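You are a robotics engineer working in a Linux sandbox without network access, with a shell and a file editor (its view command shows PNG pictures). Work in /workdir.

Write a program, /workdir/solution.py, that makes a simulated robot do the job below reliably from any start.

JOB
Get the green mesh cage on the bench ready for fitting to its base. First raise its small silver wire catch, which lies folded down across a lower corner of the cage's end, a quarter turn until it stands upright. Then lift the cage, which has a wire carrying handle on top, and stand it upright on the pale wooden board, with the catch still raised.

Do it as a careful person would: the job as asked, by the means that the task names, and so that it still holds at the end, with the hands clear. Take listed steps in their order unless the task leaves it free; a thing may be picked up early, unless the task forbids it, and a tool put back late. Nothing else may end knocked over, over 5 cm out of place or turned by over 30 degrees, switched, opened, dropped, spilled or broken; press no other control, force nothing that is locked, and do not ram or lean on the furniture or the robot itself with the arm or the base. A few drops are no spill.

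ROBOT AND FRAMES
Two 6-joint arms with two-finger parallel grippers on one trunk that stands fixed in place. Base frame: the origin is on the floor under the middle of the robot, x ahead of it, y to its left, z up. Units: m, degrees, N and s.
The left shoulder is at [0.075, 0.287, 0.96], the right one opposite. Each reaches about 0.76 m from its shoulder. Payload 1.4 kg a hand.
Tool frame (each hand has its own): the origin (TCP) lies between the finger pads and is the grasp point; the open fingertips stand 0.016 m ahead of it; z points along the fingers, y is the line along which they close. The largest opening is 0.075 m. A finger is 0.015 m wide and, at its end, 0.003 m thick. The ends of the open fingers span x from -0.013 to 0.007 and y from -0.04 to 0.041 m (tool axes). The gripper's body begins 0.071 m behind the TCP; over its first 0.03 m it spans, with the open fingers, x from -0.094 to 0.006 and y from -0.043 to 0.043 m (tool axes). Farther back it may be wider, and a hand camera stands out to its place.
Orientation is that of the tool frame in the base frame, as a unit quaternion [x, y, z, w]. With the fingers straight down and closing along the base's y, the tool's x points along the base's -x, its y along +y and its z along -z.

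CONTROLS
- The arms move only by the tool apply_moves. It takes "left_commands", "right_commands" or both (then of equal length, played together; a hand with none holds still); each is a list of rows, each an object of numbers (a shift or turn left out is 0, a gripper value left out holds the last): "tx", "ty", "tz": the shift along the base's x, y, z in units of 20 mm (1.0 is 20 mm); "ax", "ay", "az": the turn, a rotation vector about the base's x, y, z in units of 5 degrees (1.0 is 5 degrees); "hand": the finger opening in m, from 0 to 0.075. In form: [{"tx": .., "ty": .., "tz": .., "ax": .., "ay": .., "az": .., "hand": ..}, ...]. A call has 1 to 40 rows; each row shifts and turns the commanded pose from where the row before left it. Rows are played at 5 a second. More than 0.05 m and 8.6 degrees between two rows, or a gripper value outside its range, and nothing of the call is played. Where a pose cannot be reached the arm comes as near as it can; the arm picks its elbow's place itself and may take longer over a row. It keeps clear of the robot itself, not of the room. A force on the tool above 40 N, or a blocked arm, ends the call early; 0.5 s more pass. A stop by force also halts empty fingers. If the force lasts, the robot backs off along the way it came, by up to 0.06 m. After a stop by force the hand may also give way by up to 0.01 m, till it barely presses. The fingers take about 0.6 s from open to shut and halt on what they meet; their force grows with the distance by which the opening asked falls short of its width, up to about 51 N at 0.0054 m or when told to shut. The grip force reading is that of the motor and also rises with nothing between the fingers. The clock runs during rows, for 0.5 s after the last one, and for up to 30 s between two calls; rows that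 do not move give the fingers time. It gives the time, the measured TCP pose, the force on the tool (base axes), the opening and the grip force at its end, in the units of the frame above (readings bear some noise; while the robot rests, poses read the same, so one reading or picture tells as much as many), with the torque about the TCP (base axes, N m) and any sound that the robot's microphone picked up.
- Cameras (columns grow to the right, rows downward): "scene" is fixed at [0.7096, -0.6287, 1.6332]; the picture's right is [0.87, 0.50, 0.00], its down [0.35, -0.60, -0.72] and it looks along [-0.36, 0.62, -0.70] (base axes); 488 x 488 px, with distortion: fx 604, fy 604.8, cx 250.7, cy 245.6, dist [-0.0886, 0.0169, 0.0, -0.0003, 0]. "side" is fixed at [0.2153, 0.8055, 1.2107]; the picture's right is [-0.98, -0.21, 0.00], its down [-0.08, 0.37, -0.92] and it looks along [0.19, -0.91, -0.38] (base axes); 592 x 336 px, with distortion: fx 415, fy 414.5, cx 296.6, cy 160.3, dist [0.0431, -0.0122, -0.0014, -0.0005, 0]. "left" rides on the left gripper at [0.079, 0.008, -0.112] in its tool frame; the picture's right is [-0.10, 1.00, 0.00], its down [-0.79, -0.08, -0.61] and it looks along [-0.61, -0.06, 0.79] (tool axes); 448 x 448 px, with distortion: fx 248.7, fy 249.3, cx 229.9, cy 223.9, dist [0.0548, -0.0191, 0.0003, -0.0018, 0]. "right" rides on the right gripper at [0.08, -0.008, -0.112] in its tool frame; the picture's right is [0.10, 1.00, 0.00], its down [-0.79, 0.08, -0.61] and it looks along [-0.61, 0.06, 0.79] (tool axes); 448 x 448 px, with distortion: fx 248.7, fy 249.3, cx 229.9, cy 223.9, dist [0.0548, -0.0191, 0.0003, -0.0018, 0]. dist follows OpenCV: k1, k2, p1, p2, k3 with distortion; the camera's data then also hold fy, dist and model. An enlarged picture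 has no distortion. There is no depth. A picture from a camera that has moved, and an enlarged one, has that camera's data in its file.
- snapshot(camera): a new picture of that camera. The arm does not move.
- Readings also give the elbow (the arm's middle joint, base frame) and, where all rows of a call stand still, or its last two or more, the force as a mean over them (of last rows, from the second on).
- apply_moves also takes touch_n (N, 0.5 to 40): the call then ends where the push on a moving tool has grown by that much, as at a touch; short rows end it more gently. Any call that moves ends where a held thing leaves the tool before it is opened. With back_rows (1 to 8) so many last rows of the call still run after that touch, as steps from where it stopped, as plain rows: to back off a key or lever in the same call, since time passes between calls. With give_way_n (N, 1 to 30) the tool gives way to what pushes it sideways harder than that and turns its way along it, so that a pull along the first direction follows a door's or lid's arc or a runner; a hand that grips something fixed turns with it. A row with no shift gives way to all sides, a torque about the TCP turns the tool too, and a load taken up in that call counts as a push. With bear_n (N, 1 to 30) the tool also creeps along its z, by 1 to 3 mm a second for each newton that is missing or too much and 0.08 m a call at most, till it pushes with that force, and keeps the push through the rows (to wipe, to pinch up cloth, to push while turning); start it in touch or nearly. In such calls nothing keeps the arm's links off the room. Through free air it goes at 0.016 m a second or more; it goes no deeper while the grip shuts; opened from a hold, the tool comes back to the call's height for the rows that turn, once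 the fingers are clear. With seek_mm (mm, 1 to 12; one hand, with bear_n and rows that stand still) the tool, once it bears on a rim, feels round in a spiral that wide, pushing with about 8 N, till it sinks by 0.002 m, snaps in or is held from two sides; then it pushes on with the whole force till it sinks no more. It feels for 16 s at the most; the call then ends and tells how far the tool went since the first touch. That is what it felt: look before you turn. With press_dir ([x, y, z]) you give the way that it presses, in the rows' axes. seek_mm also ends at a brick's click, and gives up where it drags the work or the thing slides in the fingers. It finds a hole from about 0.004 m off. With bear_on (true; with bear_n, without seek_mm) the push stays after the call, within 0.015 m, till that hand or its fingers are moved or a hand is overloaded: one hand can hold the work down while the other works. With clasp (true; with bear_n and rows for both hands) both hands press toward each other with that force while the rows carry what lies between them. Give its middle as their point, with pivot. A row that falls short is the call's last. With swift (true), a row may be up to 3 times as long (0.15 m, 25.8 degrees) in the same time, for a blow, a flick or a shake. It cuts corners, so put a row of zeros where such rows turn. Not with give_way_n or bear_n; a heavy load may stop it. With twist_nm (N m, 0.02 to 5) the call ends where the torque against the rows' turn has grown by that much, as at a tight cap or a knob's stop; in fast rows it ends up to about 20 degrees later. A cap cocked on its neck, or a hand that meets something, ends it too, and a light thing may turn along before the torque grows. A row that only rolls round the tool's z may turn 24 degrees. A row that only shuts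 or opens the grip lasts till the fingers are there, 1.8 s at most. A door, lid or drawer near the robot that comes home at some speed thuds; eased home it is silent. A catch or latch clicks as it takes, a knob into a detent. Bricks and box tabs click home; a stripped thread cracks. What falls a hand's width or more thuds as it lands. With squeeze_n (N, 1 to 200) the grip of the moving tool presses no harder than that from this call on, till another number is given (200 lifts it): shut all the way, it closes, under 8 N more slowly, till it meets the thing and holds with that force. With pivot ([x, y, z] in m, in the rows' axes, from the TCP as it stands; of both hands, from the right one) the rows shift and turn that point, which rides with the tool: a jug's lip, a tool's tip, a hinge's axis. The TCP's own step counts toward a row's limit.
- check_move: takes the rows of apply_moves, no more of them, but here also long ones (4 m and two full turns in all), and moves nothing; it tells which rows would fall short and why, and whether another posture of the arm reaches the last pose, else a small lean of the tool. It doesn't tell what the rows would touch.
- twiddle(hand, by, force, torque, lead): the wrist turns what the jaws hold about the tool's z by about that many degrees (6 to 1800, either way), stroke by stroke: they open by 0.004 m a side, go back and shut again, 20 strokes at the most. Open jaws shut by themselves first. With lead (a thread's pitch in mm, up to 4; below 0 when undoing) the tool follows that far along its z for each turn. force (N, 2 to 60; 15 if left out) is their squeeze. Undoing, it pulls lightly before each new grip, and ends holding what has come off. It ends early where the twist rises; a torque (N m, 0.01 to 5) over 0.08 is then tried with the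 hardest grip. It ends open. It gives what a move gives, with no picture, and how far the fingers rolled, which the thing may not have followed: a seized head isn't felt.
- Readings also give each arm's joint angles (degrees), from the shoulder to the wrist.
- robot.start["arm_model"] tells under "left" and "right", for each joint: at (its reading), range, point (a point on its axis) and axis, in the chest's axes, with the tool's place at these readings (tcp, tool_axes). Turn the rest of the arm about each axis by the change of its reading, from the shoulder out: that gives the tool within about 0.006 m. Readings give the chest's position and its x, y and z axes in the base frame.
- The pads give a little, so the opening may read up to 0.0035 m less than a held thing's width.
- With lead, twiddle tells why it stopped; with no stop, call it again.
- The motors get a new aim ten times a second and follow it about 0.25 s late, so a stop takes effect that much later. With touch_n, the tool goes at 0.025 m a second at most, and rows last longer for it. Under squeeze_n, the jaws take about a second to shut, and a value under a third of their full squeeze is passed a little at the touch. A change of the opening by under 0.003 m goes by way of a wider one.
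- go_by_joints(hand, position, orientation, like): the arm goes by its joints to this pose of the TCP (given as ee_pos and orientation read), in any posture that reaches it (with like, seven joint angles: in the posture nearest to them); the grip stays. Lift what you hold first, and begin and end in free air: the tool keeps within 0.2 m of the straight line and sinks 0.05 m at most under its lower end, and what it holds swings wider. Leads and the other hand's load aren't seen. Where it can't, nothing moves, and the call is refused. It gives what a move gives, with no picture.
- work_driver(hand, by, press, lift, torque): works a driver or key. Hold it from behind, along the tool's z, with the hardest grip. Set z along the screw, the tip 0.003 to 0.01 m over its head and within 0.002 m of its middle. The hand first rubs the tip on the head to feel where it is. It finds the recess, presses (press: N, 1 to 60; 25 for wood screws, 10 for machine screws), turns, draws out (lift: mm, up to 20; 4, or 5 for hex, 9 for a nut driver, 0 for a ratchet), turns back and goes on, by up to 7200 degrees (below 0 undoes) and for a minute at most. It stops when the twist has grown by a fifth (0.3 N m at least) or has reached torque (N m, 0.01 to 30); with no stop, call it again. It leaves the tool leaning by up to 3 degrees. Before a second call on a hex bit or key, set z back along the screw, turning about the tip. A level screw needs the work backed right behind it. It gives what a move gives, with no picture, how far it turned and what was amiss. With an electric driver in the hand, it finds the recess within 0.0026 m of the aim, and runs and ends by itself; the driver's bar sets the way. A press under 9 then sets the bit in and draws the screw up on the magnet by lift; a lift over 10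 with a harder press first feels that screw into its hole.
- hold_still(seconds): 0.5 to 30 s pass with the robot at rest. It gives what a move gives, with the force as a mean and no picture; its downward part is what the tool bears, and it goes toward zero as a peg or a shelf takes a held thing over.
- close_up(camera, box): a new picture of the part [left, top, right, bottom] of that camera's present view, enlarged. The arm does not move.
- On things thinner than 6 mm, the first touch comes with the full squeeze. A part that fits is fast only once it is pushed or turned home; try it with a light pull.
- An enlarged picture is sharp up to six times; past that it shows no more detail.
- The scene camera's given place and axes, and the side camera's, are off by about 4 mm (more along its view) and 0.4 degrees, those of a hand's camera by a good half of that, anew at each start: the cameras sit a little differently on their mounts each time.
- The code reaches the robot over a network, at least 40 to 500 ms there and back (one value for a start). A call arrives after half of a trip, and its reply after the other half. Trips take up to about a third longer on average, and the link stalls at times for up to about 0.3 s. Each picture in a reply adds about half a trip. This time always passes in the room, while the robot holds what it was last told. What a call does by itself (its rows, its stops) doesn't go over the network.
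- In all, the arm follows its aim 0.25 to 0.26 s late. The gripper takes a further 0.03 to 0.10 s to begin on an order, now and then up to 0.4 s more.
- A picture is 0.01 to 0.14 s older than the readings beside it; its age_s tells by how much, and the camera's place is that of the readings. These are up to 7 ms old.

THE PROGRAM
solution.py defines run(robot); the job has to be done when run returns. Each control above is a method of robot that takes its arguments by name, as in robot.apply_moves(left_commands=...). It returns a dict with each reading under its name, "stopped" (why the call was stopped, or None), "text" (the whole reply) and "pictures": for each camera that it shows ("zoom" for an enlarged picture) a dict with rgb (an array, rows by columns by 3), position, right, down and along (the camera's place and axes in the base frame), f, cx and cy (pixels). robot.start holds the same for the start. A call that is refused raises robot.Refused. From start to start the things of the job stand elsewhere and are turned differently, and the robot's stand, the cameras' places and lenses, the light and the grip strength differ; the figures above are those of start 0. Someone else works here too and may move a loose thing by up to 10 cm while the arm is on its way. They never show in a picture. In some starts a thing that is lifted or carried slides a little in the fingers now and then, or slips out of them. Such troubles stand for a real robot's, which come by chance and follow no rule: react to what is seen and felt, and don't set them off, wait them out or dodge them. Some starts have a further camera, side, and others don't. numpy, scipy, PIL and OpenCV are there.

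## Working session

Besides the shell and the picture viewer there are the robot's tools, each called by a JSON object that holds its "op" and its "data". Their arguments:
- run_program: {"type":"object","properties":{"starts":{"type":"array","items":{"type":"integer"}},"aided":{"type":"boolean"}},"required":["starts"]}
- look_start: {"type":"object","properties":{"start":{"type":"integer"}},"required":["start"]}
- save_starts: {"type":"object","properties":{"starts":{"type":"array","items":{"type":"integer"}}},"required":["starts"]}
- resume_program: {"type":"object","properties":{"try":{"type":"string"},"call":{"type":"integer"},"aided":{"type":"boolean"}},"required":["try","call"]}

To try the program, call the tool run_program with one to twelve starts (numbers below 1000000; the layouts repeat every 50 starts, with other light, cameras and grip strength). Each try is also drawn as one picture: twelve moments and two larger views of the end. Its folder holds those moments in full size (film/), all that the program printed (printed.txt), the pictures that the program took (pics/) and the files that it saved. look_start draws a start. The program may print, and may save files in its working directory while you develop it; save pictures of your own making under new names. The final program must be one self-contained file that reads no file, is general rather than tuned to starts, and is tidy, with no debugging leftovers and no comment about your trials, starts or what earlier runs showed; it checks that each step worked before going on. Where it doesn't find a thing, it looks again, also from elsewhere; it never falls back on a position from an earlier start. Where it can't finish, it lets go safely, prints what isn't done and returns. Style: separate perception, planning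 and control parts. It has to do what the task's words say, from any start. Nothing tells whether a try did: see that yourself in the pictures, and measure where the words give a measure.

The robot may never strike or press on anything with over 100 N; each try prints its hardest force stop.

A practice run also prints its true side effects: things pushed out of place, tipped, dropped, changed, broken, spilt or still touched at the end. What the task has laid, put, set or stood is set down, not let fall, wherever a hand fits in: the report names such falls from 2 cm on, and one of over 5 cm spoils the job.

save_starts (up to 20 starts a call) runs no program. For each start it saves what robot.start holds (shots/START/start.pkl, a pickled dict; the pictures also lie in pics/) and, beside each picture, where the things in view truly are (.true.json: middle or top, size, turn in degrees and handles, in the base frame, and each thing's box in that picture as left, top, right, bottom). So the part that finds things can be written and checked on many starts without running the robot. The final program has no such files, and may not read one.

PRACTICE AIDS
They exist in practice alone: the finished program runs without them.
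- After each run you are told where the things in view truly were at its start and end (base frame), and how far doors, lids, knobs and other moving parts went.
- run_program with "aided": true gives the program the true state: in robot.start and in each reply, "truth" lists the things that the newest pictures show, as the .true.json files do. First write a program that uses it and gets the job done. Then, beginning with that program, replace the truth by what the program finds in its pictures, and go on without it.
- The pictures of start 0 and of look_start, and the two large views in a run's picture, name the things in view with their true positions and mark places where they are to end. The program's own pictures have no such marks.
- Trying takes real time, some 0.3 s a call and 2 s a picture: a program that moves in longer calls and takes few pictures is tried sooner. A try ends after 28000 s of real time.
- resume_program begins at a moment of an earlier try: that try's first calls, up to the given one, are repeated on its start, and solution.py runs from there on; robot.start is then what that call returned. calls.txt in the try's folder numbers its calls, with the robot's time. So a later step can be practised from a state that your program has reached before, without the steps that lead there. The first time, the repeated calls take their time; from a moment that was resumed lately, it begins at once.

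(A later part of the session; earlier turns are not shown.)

View /workdir/pics/m_scene0.png

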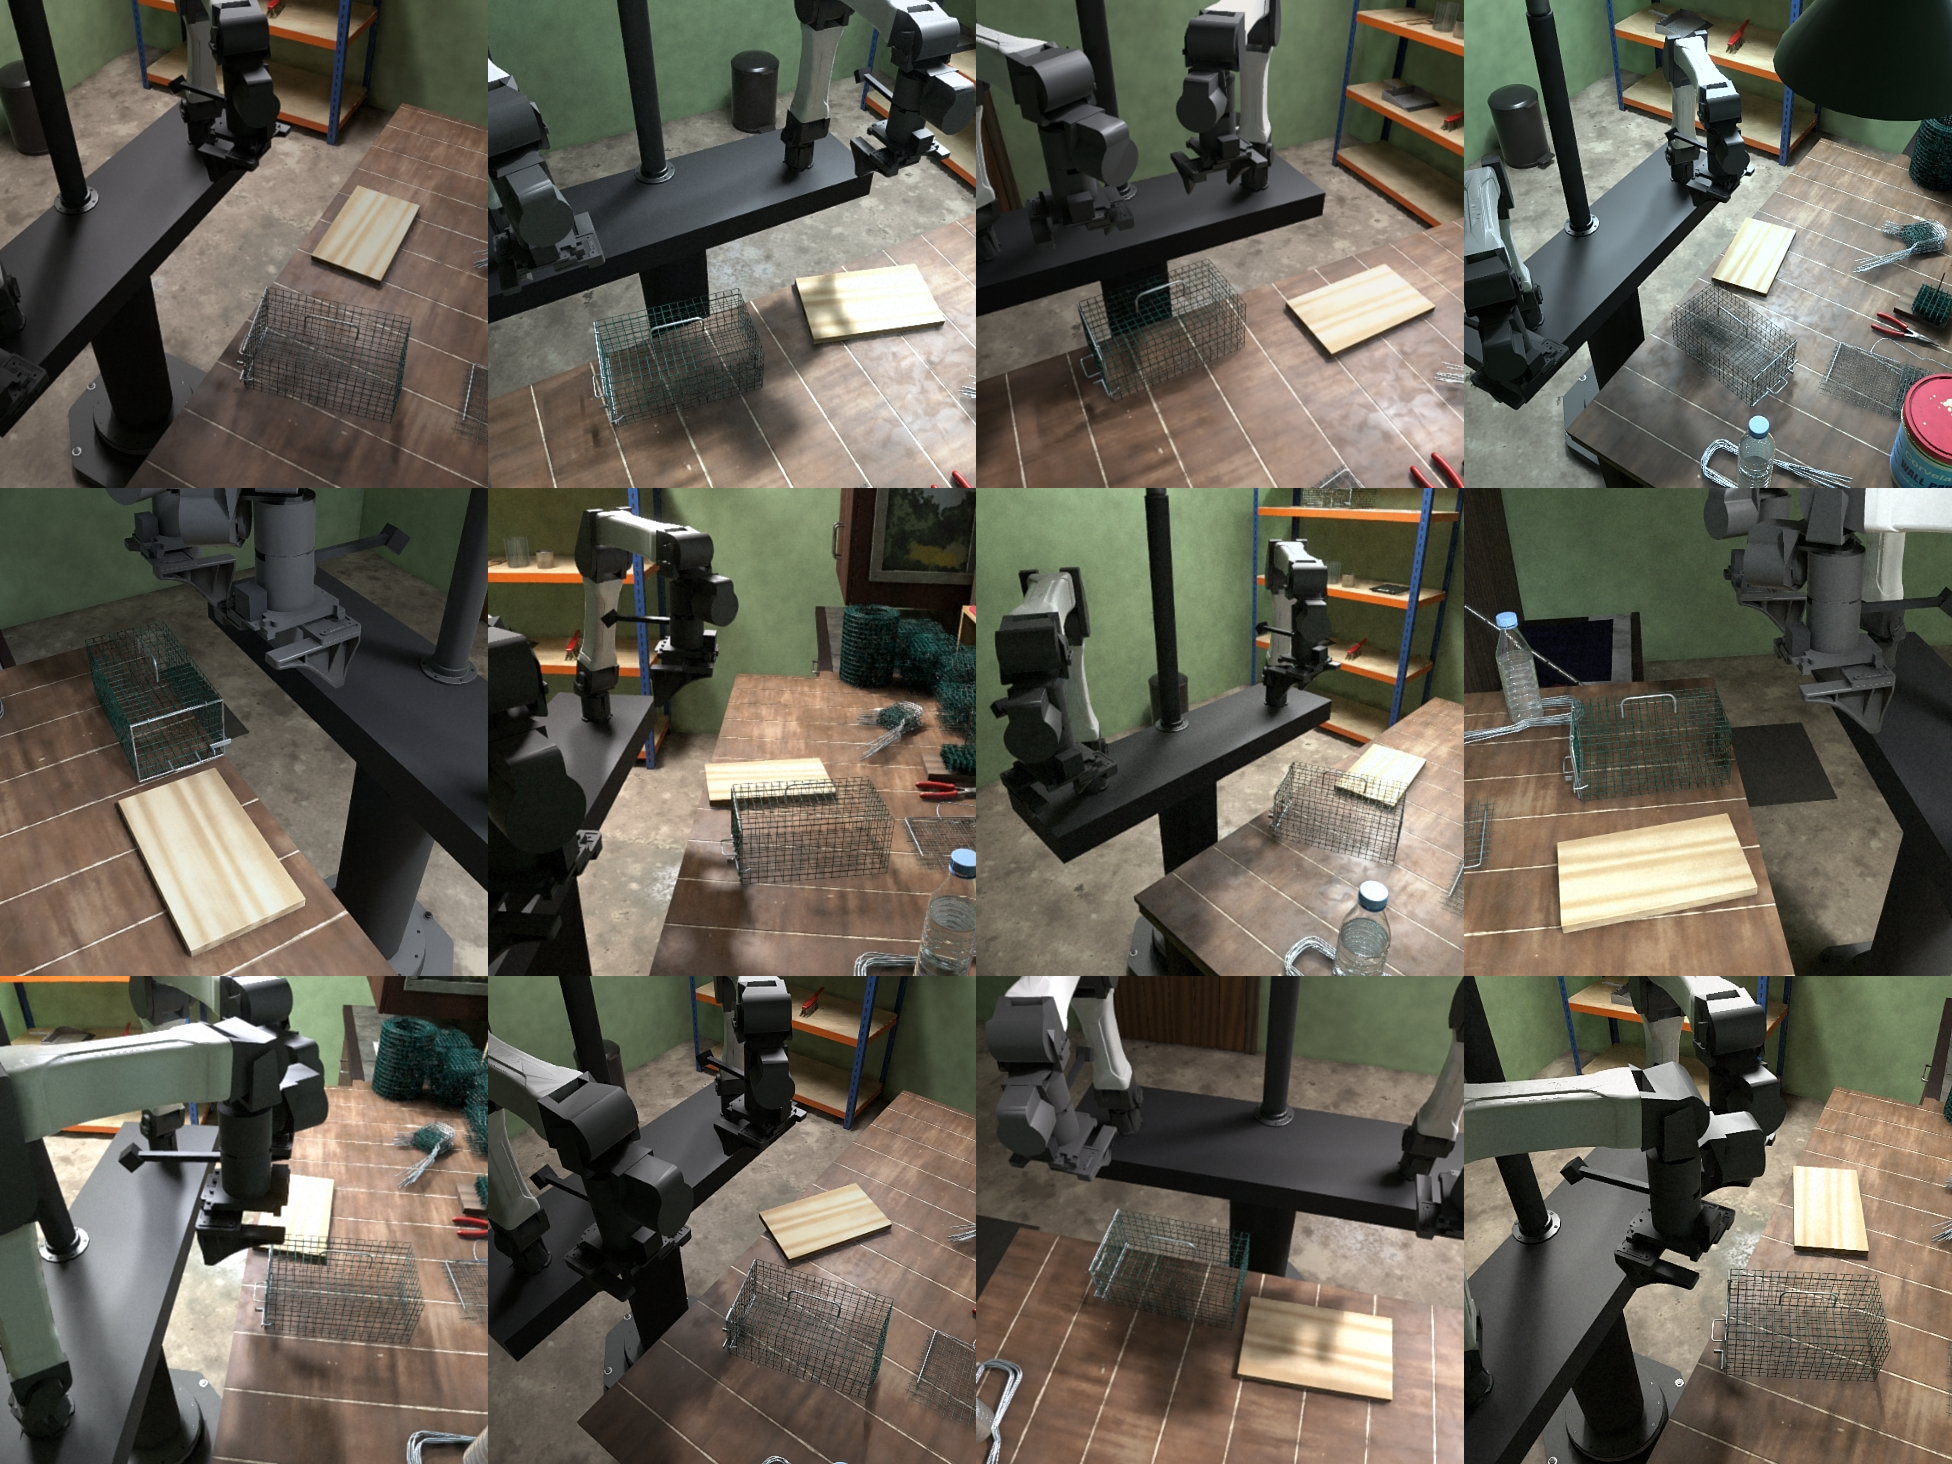

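View /workdir/pics/m_side0.png

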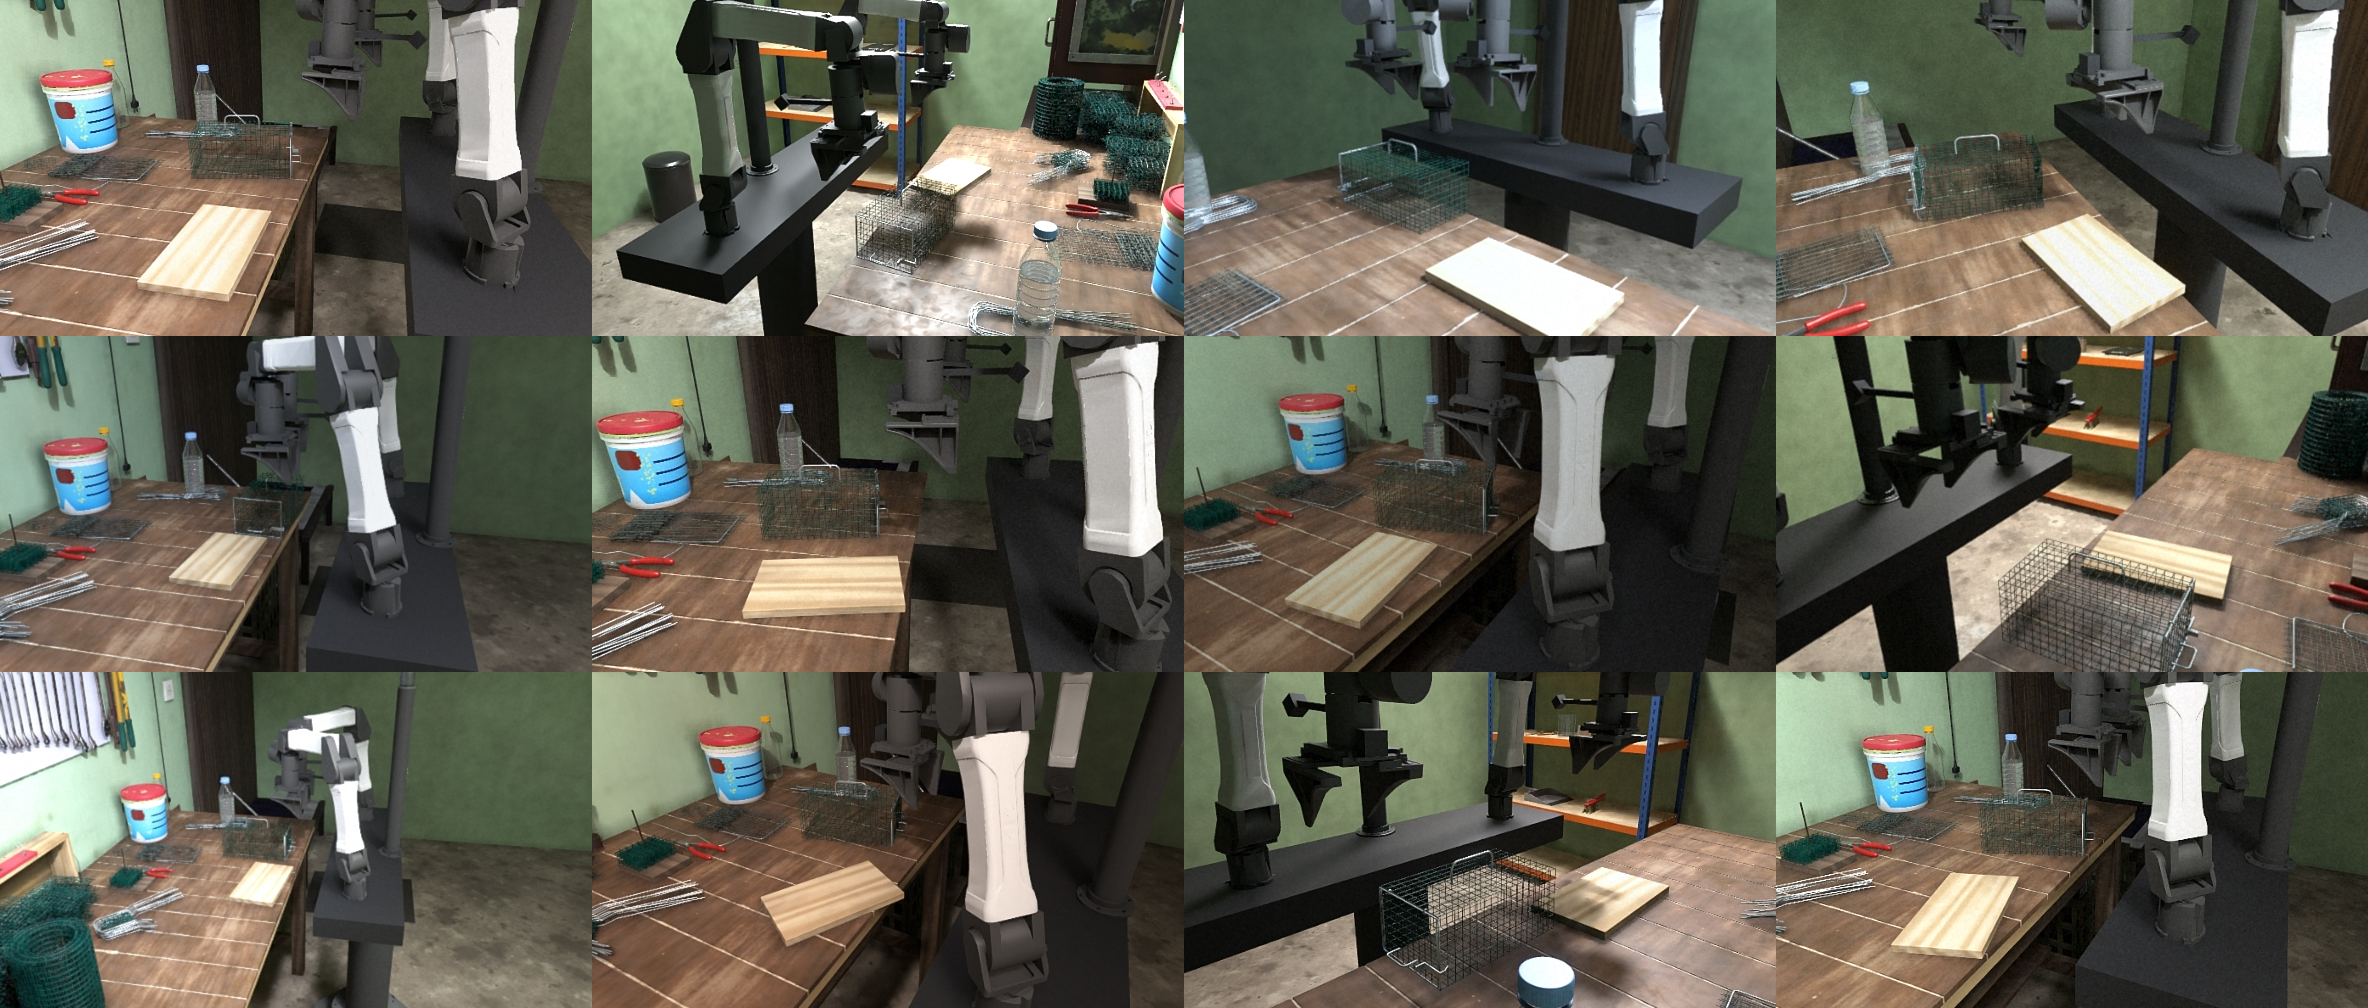

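```bash
cd /workdir && cat > solution.py <<'EOF'
import numpy as np, pickle, cv2
def proj(p,P):
    d=np.array(P)-p['position']; z=d@p['along']
    return np.array([p['cx']+p['f']*(d@p['right'])/z, p['cy']+p['f']*(d@p['down'])/z]), z
def run(robot):
    s=robot.start
    T={t['name']:t for t in s['truth']}
    print(s['truth'])
    out=[]
    for cam in ['scene','side']:
        if cam not in s['pictures']: continue
        p=s['pictures'][cam]
        for P,r in [(T['green cage catch']['centre'],0.05),(T['mesh cage']['centre'],0.16),(np.array(s['left_ee_pos'])+[0,0,0.06],0.13)]:
            (u,v),z=proj(p,P); h=r*p['f']/z
            try:
                R=robot.close_up(camera=cam,box=[int(u-h),int(v-h),int(u+h),int(v+h)])
            except robot.Refused as e:
                print('ref',e); continue
            print(R['text'], {k:(v if k!='rgb' else v.shape) for k,v in R['pictures']['zoom'].items()})
            out.append(R['pictures']['zoom'])
    pickle.dump(out,open('zooms.pkl','wb'))
EOF
```

```text
(no output)
```

{"op": "run_program", "data": {"starts": [4,1], "aided": true}}

```text
start 4: the program ran to its end; ended at 3 s after 6 calls; force stops 0; side effects: none; picture: runs/002_start4/film.png
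truly, at the start (base frame, m): green cage catch middle [0.338, -0.043, 0.83], turned to -0.0 degrees (shut 0.0, open 90.0); mesh cage middle [0.38, -0.167, 0.869], turned 177.0 degrees; cage base board middle [0.429, 0.096, 0.807], turned -92.0 degrees; green cage flap middle [0.39, -0.051, 0.852], turned to -0.0 degrees (shut 0.0, open 230.0); bottle cap middle [0.689, -0.331, 0.995], turned -70.0 degrees
truly, at the end (base frame, m): green cage catch middle [0.338, -0.043, 0.83], turned to -0.0 degrees (shut 0.0, open 90.0); mesh cage middle [0.38, -0.167, 0.869], turned 177.0 degrees; cage base board middle [0.429, 0.096, 0.807], turned -92.0 degrees; green cage flap middle [0.39, -0.051, 0.852], turned to -0.0 degrees (shut 0.0, open 230.0); bottle cap middle [0.689, -0.331, 0.995], turned -70.0 degrees
truly, parts that move: green cage catch turns from 0 (shut) to 90 (open) degrees: -0 at the start, -0 to -0 on the way, -0 at the end; green cage flap turns from 0 (shut) to 230 (open) degrees: -0 at the start, -0 to -0 on the way, -0 at the end
, 90.0]}, {'name': 'mesh cage', 'centre': [0.38, -0.167, 0.869], 'size': [0.136, 0.235, 0.137], 'yaw': 177.0, 'tilt': 0, 'foot_top_z': [0.8, 0.937], 'handles': [[0.384, -0.169, 0.935]]}, {'name': 'cage base board', 'centre': [0.429, 0.096, 0.807], 'size': [0.24, 0.14, 0.015], 'yaw': -92.0, 'tilt': 0, 'foot_top_z': [0.8, 0.815]}, {'name': 'green cage flap', 'centre': [0.39, -0.051, 0.852], 'handles': [[0.391, -0.03, 0.825]], 'moves': 'turns', 'axis': [1.0, -0.05, 0.0], 'pivot': [0.39, -0.052, 0.902], 'now': -0.0, 'shut_open': [0.0, 230.0]}, {'name': 'bottle cap', 'centre': [0.689, -0.331, 0.995], 'size': [0.033, 0.033, 0.013], 'yaw': -70.0, 'tilt': 0, 'foot_top_z': [0.988, 1.001]}]
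6.78 times; it has an f, cx and cy of its own {'position': array([0.6079, 0.5247, 1.3834]), 'right': array([-0.874,  0.486,  0.   ]), 'down': array([ 0.3116,  0.5604, -0.7674]), 'along': array([-0.3729, -0.6707, -0.6412]), 'f': 4056.0, 'cx': 441.9, 'cy': 139.2, 'age_s': 0.046, 'rgb': (488, 488, 3)}
2.21 times; it has an f, cx and cy of its own {'position': array([0.6079, 0.5247, 1.3834]), 'right': array([-0.874,  0.486,  0.   ]), 'down': array([ 0.3116,  0.5604, -0.7674]), 'along': array([-0.3729, -0.6707, -0.6412]), 'f': 1320.2, 'cx': 454.0, 'cy': 341.7, 'age_s': 0.028, 'rgb': (488, 488, 3)}
1.94 times; it has an f, cx and cy of its own {'position': array([0.6079, 0.5247, 1.3834]), 'right': array([-0.874,  0.486,  0.   ]), 'down': array([ 0.3116,  0.5604, -0.7674]), 'along': array([-0.3729, -0.6707, -0.6412]), 'f': 1160.8, 'cx': 101.7, 'cy': 488.2, 'age_s': 0.033, 'rgb': (488, 488, 3)}
8.36 times; it has an f, cx and cy of its own {'position': array([0.045 , 0.9984, 1.3013]), 'right': array([-0.9759, -0.2181,  0.    ]), 'down': array([-0.0727,  0.3255, -0.9428]), 'along': array([ 0.2056, -0.92  , -0.3335]), 'f': 3887.3, 'cx': 492.9, 'cy': -106.2, 'age_s': 0.049, 'rgb': (335, 592, 3)}
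2.88 times; it has an f, cx and cy of its own {'position': array([0.045 , 0.9984, 1.3013]), 'right': array([-0.9759, -0.2181,  0.    ]), 'down': array([-0.0727,  0.3255, -0.9428]), 'along': array([ 0.2056, -0.92  , -0.3335]), 'f': 1341.1, 'cx': 372.4, 'cy': 165.1, 'age_s': 0.051, 'rgb': (335, 592, 3)}
2.70 times; it has an f, cx and cy of its own {'position': array([0.045 , 0.9984, 1.3013]), 'right': array([-0.9759, -0.2181,  0.    ]), 'down': array([-0.0727,  0.3255, -0.9428]), 'along': array([ 0.2056, -0.92  , -0.3335]), 'f': 1257.6, 'cx': 311.0, 'cy': 308.2, 'age_s': 0.036, 'rgb': (335, 592, 3)}

start 1: the program ran to its end; ended at 2 s after 6 calls; force stops 0; side effects: none; picture: runs/002_start1/film.png
truly, at the start (base frame, m): green cage catch middle [0.444, -0.251, 0.83], turned to -0.0 degrees (shut 0.0, open 90.0); mesh cage middle [0.415, -0.124, 0.869], turned -9.0 degrees; cage base board middle [0.426, 0.234, 0.807], turned -107.0 degrees; green cage flap middle [0.394, -0.238, 0.852], turned to -0.0 degrees (shut 0.0, open 230.0); bottle cap middle [0.689, -0.331, 0.995], turned -70.0 degrees; water bottle middle [0.689, -0.331, 0.899], turned -70.0 degrees; wire frame middle [0.713, -0.331, 0.808], turned -92.0 degrees; wire frame middle [0.717, -0.33, 0.812], turned -92.0 degrees; wire frame middle [0.713, -0.327, 0.801], turned -91.0 degrees; wire frame middle [0.721, -0.327, 0.81], turned -84.0 degrees; wire frame middle [0.723, -0.322, 0.814], turned -84.0 degrees; wire frame middle [0.718, -0.332, 0.805], turned -91.0 degrees; wire frame middle [0.72, -0.32, 0.803], turned -84.0 degrees; wire frame middle [0.725, -0.328, 0.807], turned -84.0 degrees
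truly, at the end (base frame, m): green cage catch middle [0.444, -0.251, 0.83], turned to -0.0 degrees (shut 0.0, open 90.0); mesh cage middle [0.415, -0.124, 0.869], turned -9.0 degrees; cage base board middle [0.426, 0.234, 0.807], turned -107.0 degrees; green cage flap middle [0.394, -0.238, 0.852], turned to -0.0 degrees (shut 0.0, open 230.0); bottle cap middle [0.689, -0.331, 0.995], turned -70.0 degrees; water bottle middle [0.689, -0.331, 0.899], turned -70.0 degrees; wire frame middle [0.713, -0.331, 0.808], turned -92.0 degrees; wire frame middle [0.717, -0.33, 0.812], turned -92.0 degrees; wire frame middle [0.713, -0.327, 0.801], turned -91.0 degrees; wire frame middle [0.721, -0.327, 0.81], turned -84.0 degrees; wire frame middle [0.723, -0.322, 0.814], turned -84.0 degrees; wire frame middle [0.718, -0.332, 0.805], turned -91.0 degrees; wire frame middle [0.72, -0.32, 0.803], turned -84.0 degrees; wire frame middle [0.725, -0.328, 0.807], turned -84.0 degrees
truly, parts that move: green cage catch turns from 0 (shut) to 90 (open) degrees: -0 at the start, -0 to -0 on the way, -0 at the end; green cage flap turns from 0 (shut) to 230 (open) degrees: -0 at the start, -0 to -0 on the way, -0 at the end
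[0.721, -0.327, 0.81], 'size': [0.135, 0.261, 0.003], 'yaw': -84.0, 'tilt': 0, 'foot_top_z': [0.809, 0.812]}, {'name': 'wire frame', 'centre': [0.723, -0.322, 0.814], 'size': [0.141, 0.259, 0.003], 'yaw': -84.0, 'tilt': 1, 'foot_top_z': [0.81, 0.817]}, {'name': 'wire frame', 'centre': [0.718, -0.332, 0.805], 'size': [0.123, 0.261, 0.003], 'yaw': -91.0, 'tilt': 0, 'foot_top_z': [0.803, 0.806]}, {'name': 'wire frame', 'centre': [0.72, -0.32, 0.803], 'size': [0.14, 0.258, 0.003], 'yaw': -84.0, 'tilt': 0, 'foot_top_z': [0.801, 0.804]}, {'name': 'wire frame', 'centre': [0.725, -0.328, 0.807], 'size': [0.122, 0.26, 0.003], 'yaw': -84.0, 'tilt': 0, 'foot_top_z': [0.805, 0.808]}]
6.76 times; it has an f, cx and cy of its own {'position': array([ 0.8559, -0.2357,  1.5353]), 'right': array([0.4356, 0.9001, 0.    ]), 'down': array([ 0.6364, -0.308 , -0.7072]), 'along': array([-0.6366,  0.3081, -0.707 ]), 'f': 3506.1, 'cx': 1159.3, 'cy': -887.6, 'age_s': 0.056, 'rgb': (488, 488, 3)}
2.26 times; it has an f, cx and cy of its own {'position': array([ 0.8559, -0.2357,  1.5353]), 'right': array([0.4356, 0.9001, 0.    ]), 'down': array([ 0.6364, -0.308 , -0.7072]), 'along': array([-0.6366,  0.3081, -0.707 ]), 'f': 1174.2, 'cx': 386.0, 'cy': 5.8, 'age_s': 0.066, 'rgb': (488, 488, 3)}
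2.90 times; it has an f, cx and cy of its own {'position': array([ 0.8559, -0.2357,  1.5353]), 'right': array([0.4356, 0.9001, 0.    ]), 'down': array([ 0.6364, -0.308 , -0.7072]), 'along': array([-0.6366,  0.3081, -0.707 ]), 'f': 1506.7, 'cx': -198.8, 'cy': 594.0, 'age_s': 0.054, 'rgb': (488, 488, 3)}
6.58 times; it has an f, cx and cy of its own {'position': array([ 0.6759, -0.9863,  1.3545]), 'right': array([0.9413, 0.3376, 0.    ]), 'down': array([ 0.1248, -0.348 , -0.9292]), 'along': array([-0.3137,  0.8746, -0.3697]), 'f': 3059.3, 'cx': 197.9, 'cy': -511.2, 'age_s': 0.081, 'rgb': (335, 592, 3)}
2.29 times; it has an f, cx and cy of its own {'position': array([ 0.6759, -0.9863,  1.3545]), 'right': array([0.9413, 0.3376, 0.    ]), 'down': array([ 0.1248, -0.348 , -0.9292]), 'along': array([-0.3137,  0.8746, -0.3697]), 'f': 1067.1, 'cx': 249.3, 'cy': 44.1, 'age_s': 0.088, 'rgb': (335, 592, 3)}
3.73 times; it has an f, cx and cy of its own {'position': array([ 0.6759, -0.9863,  1.3545]), 'right': array([0.9413, 0.3376, 0.    ]), 'down': array([ 0.1248, -0.348 , -0.9292]), 'along': array([-0.3137,  0.8746, -0.3697]), 'f': 1736.2, 'cx': 186.3, 'cy': 469.7, 'age_s': 0.115, 'rgb': (335, 592, 3)}
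```

```bash
cd /workdir && ls -R runs/002_start4 | head -50; cat > mont.py <<'EOF'
import sys
from PIL import Image
def mont(files,out,cols=3,scale=1.0):
    ims=[Image.open(f).convert('RGB') if isinstance(f,str) else Image.fromarray(f) for f in files]
    if scale!=1: ims=[i.resize((int(i.size[0]*scale),int(i.size[1]*scale)),Image.LANCZOS) for i in ims]
    w=max(i.size[0] for i in ims);h=max(i.size[1] for i in ims)
    rows=(len(ims)+cols-1)//cols
    M=Image.new('RGB',(w*min(cols,len(ims)),h*rows))
    for i,im in enumerate(ims): M.paste(im,((i%cols)*w,(i//cols)*h))
    M.save(out)
if __name__=='__main__':
    mont(sys.argv[4:],sys.argv[1],int(sys.argv[2]),float(sys.argv[3]))
EOF
python3 mont.py pics/a.png 3 1 $(ls runs/002_start4/pics/*zoom*.png) $(ls runs/002_start1/pics/*zoom*.png)
```

```text
runs/002_start4:
calls.txt
film
film.png
pics
printed.txt
solution.py
zooms.pkl

runs/002_start4/film:
00_0s.png
01_0s.png
02_0s.png
03_0s.png
04_0s.png
05_0s.png
06_3s.png
07_3s.png
08_3s.png
09_3s.png
10_3s.png
11_3s.png

runs/002_start4/pics:
000_left.json
000_left.png
000_right.json
000_right.png
000_scene.json
000_scene.png
000_side.json
000_side.png
001_zoom.json
001_zoom.png
002_zoom.json
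002_zoom.png
003_zoom.json
003_zoom.png
004_zoom.json
004_zoom.png
005_zoom.json
005_zoom.png
006_zoom.json
006_zoom.png
```

View /workdir/pics/a.png

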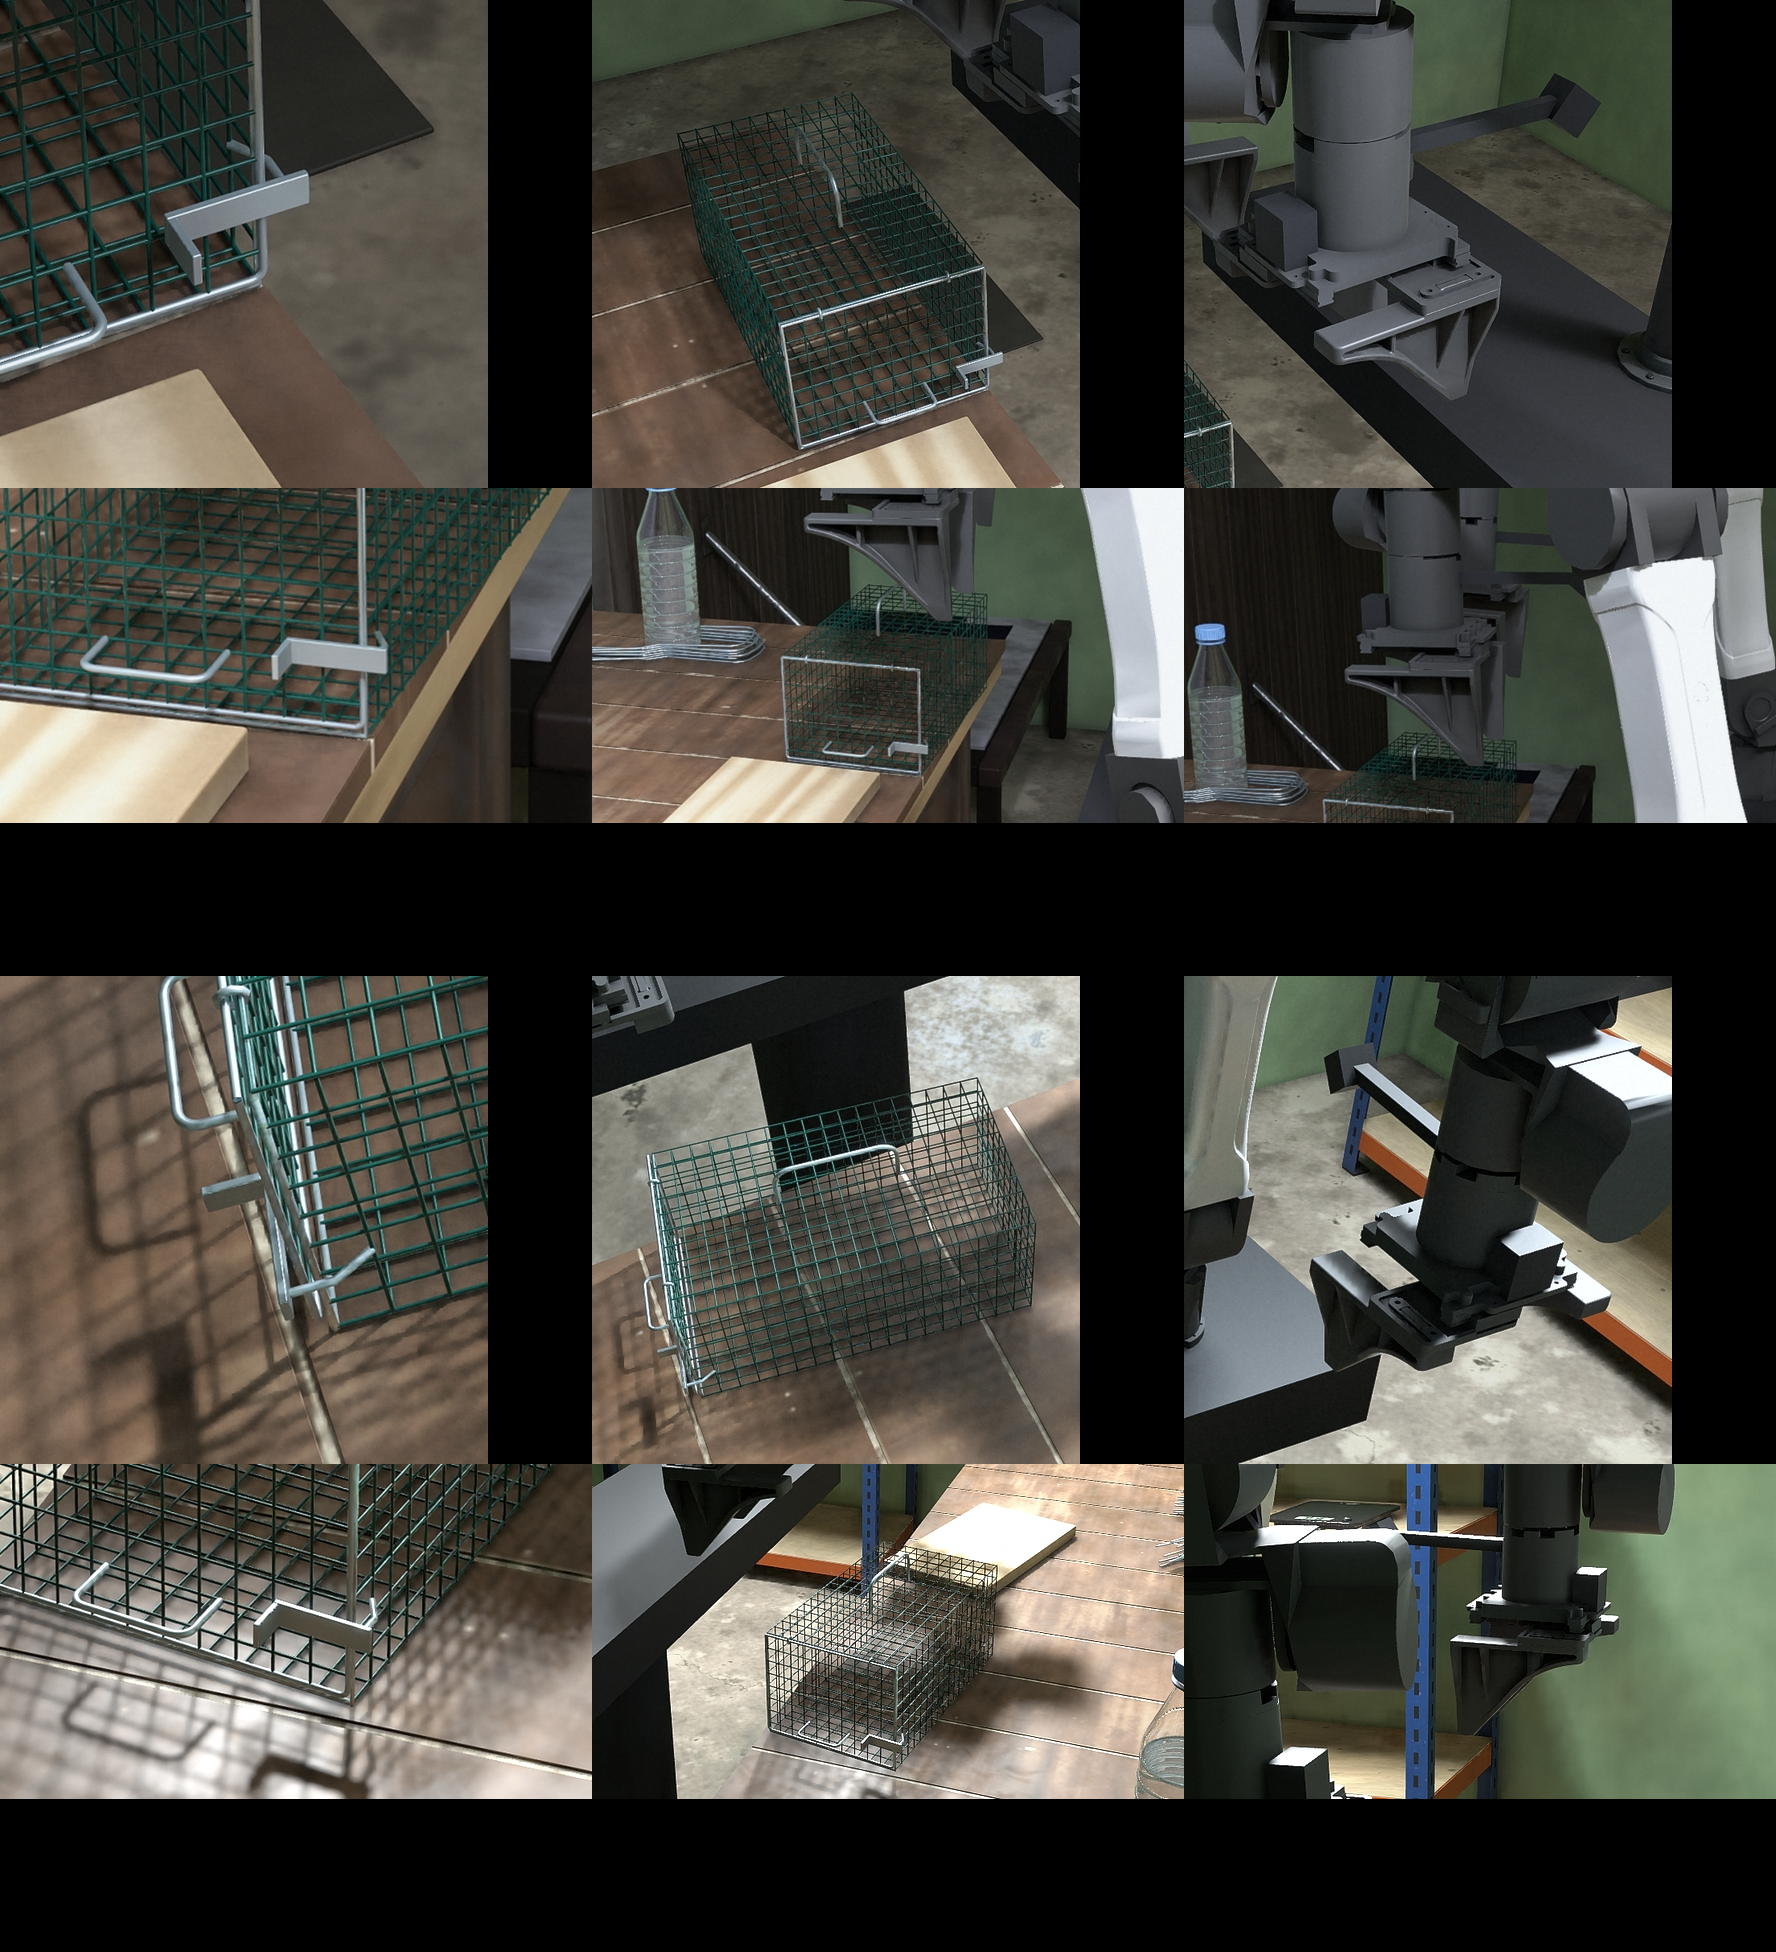

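```bash
cd /workdir
cat > solution.py <<'EOF'
import numpy as np, pickle, cv2, itertools
def proj(p,P):
    d=np.array(P)-p['position']; z=d@p['along']
    return np.stack([p['cx']+p['f']*(d@p['right'])/z, p['cy']+p['f']*(d@p['down'])/z],-1)
def run(robot):
    s=robot.start
    T={t['name']:t for t in s['truth']}
    out=[]
    c=np.array(T['mesh cage']['centre']); a=np.radians(T['mesh cage']['yaw'])
    R=np.array([[np.cos(a),-np.sin(a),0],[np.sin(a),np.cos(a),0],[0,0,1]])
    for cam in ['scene','side']:
        if cam not in s['pictures']: continue
        p=s['pictures'][cam]
        for ys in [(-0.135,0.115),(-0.14,-0.1)]:
            P=np.array(list(itertools.product((-.07,.07),ys,(-.07,.05))))@R.T+c
            uv=proj(p,P); lo=uv.min(0)-3; hi=uv.max(0)+3
            try:
                Rr=robot.close_up(camera=cam,box=[int(lo[0]),int(lo[1]),int(hi[0]),int(hi[1])])
            except robot.Refused as e:
                print('ref',e); continue
            out.append((cam,Rr['pictures']['zoom']))
    pickle.dump((T,out),open('zooms.pkl','wb'))
EOF
```

```text
(no output)
```

{"op": "run_program", "data": {"starts": [4,7,10,16], "aided": true}}

```text
start 4: the program ran to its end; ended at 2 s after 4 calls; force stops 0; side effects: none; picture: runs/003_start4/film.png
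truly, at the start (base frame, m): green cage catch middle [0.338, -0.043, 0.83], turned to -0.0 degrees (shut 0.0, open 90.0); mesh cage middle [0.38, -0.167, 0.869], turned 177.0 degrees; cage base board middle [0.429, 0.096, 0.807], turned -92.0 degrees; green cage flap middle [0.39, -0.051, 0.852], turned to -0.0 degrees (shut 0.0, open 230.0); bottle cap middle [0.689, -0.331, 0.995], turned -70.0 degrees
truly, at the end (base frame, m): green cage catch middle [0.338, -0.043, 0.83], turned to -0.0 degrees (shut 0.0, open 90.0); mesh cage middle [0.38, -0.167, 0.869], turned 177.0 degrees; cage base board middle [0.429, 0.096, 0.807], turned -92.0 degrees; green cage flap middle [0.39, -0.051, 0.852], turned to -0.0 degrees (shut 0.0, open 230.0); bottle cap middle [0.689, -0.331, 0.995], turned -70.0 degrees
truly, parts that move: green cage catch turns from 0 (shut) to 90 (open) degrees: -0 at the start, -0 to -0 on the way, -0 at the end; green cage flap turns from 0 (shut) to 230 (open) degrees: -0 at the start, -0 to -0 on the way, -0 at the end

start 7: the program ran to its end; ended at 1 s after 4 calls; force stops 0; side effects: none; picture: runs/003_start7/film.png
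truly, at the start (base frame, m): green cage catch middle [0.633, -0.038, 0.83], turned to -0.0 degrees (shut 0.0, open 90.0); mesh cage middle [0.514, -0.092, 0.869], turned 93.0 degrees; cage base board middle [0.522, 0.125, 0.807], turned 7.0 degrees; green cage flap middle [0.63, -0.091, 0.852], turned to -0.0 degrees (shut 0.0, open 230.0)
truly, at the end (base frame, m): green cage catch middle [0.633, -0.038, 0.83], turned to -0.0 degrees (shut 0.0, open 90.0); mesh cage middle [0.514, -0.092, 0.869], turned 93.0 degrees; cage base board middle [0.522, 0.125, 0.807], turned 7.0 degrees; green cage flap middle [0.63, -0.091, 0.852], turned to -0.0 degrees (shut 0.0, open 230.0)
truly, parts that move: green cage catch turns from 0 (shut) to 90 (open) degrees: -0 at the start, -0 to -0 on the way, -0 at the end; green cage flap turns from 0 (shut) to 230 (open) degrees: -0 at the start, -0 to -0 on the way, -0 at the end
ref 377 is not a number from 0 to 336
ref 378 is not a number from 0 to 336

start 10: the program ran to its end; ended at 1 s after 4 calls; force stops 0; side effects: none; picture: runs/003_start10/film.png
truly, at the start (base frame, m): green cage catch middle [0.432, -0.224, 0.83], turned to -0.0 degrees (shut 0.0, open 90.0); mesh cage middle [0.385, -0.102, 0.869], turned -1.0 degrees; cage base board middle [0.449, 0.156, 0.807], turned 92.0 degrees; green cage flap middle [0.38, -0.218, 0.852], turned to -0.0 degrees (shut 0.0, open 230.0); bottle cap middle [0.689, -0.331, 0.995], turned -70.0 degrees; water bottle middle [0.689, -0.331, 0.899], turned -70.0 degrees; wire frame middle [0.713, -0.331, 0.808], turned -92.0 degrees; wire frame middle [0.717, -0.33, 0.812], turned -92.0 degrees; wire frame middle [0.713, -0.327,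 0.801], turned -91.0 degrees; wire frame middle [0.721, -0.327, 0.81], turned -84.0 degrees; wire frame middle [0.723, -0.322, 0.814], turned -84.0 degrees; wire frame middle [0.718, -0.332, 0.805], turned -91.0 degrees; wire frame middle [0.72, -0.32, 0.803], turned -84.0 degrees; wire frame middle [0.725, -0.328, 0.807], turned -84.0 degrees
truly, at the end (base frame, m): green cage catch middle [0.432, -0.224, 0.83], turned to -0.0 degrees (shut 0.0, open 90.0); mesh cage middle [0.385, -0.102, 0.869], turned -1.0 degrees; cage base board middle [0.449, 0.156, 0.807], turned 92.0 degrees; green cage flap middle [0.38, -0.218, 0.852], turned to -0.0 degrees (shut 0.0, open 230.0); bottle cap middle [0.689, -0.331, 0.995], turned -70.0 degrees; water bottle middle [0.689, -0.331, 0.899], turned -70.0 degrees; wire frame middle [0.713, -0.331, 0.808], turned -92.0 degrees; wire frame middle [0.717, -0.33, 0.812], turned -92.0 degrees; wire frame middle [0.713, -0.327, 0.801], turned -91.0 degrees; wire frame middle [0.721, -0.327, 0.81], turned -84.0 degrees; wire frame middle [0.723, -0.322, 0.814], turned -84.0 degrees; wire frame middle [0.718, -0.332, 0.805], turned -91.0 degrees; wire frame middle [0.72, -0.32, 0.803], turned -84.0 degrees; wire frame middle [0.725, -0.328, 0.807], turned -84.0 degrees
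truly, parts that move: green cage catch turns from 0 (shut) to 90 (open) degrees: -0 at the start, -0 to -0 on the way, -0 at the end; green cage flap turns from 0 (shut) to 230 (open) degrees: -0 at the start, -0 to -0 on the way, -0 at the end

start 16: the program ran to its end; ended at 0 s after 4 calls; force stops 0; side effects: none; picture: runs/003_start16/film.png
truly, at the start (base frame, m): green cage catch middle [0.41, -0.08, 0.83], turned to -0.0 degrees (shut 0.0, open 90.0); mesh cage middle [0.505, -0.17, 0.869], turned -155.0 degrees; cage base board middle [0.542, 0.101, 0.807], turned -167.0 degrees; green cage flap middle [0.459, -0.063, 0.852], turned to -0.0 degrees (shut 0.0, open 230.0); bottle cap middle [0.739, -0.331, 0.995], turned -70.0 degrees; water bottle middle [0.739, -0.331, 0.899], turned -70.0 degrees
truly, at the end (base frame, m): green cage catch middle [0.41, -0.08, 0.83], turned to -0.0 degrees (shut 0.0, open 90.0); mesh cage middle [0.505, -0.17, 0.869], turned -155.0 degrees; cage base board middle [0.542, 0.101, 0.807], turned -167.0 degrees; green cage flap middle [0.459, -0.063, 0.852], turned to -0.0 degrees (shut 0.0, open 230.0); bottle cap middle [0.739, -0.331, 0.995], turned -70.0 degrees; water bottle middle [0.739, -0.331, 0.899], turned -70.0 degrees
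truly, parts that move: green cage catch turns from 0 (shut) to 90 (open) degrees: -0 at the start, -0 to -0 on the way, -0 at the end; green cage flap turns from 0 (shut) to 230 (open) degrees: -0 at the start, -0 to -0 on the way, -0 at the end
```

```bash
cd /workdir && cat > rect.py <<'EOF'
import numpy as np, pickle, cv2
from mont import mont
def proj(p,P):
    d=np.array(P)-p['position']; z=d@p['along']
    return np.stack([p['cx']+p['f']*(d@p['right'])/z, p['cy']+p['f']*(d@p['down'])/z],-1)
def rect(st,k,o,u,v,w,h,s=3000):
    T,out=pickle.load(open(f'runs/003_start{st}/zooms.pkl','rb'))
    p=out[k][1]
    c=np.array(T['mesh cage']['handles'][0]); c[2]=0.8; a=np.radians(T['mesh cage']['yaw'])
    R=np.array([[np.cos(a),-np.sin(a),0],[np.sin(a),np.cos(a),0],[0,0,1]])
    U,V=np.meshgrid(np.arange(-w/2,w/2,1/s),np.arange(-h/2,h/2,1/s))
    P=(np.array(o)+U[...,None]*np.array(u)+V[...,None]*np.array(v))@R.T+c
    uv=proj(p,P).astype(np.float32)
    return cv2.remap(p['rgb'],uv[...,0],uv[...,1],cv2.INTER_CUBIC)
ims=[rect(7,0,(0,0,.11),(0,1,0),(1,0,0),.28,.16),rect(7,0,(.062,0,.06),(0,1,0),(0,0,-1),.28,.18),
     rect(4,1,(0,-.117,.055),(1,0,0),(0,0,-1),.17,.13,4000),rect(4,3,(0,-.117,.055),(1,0,0),(0,0,-1),.17,.13,4000)]
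mont(ims,'pics/a.png',2)
EOF
python3 rect.py
```

```text
(no output)
```

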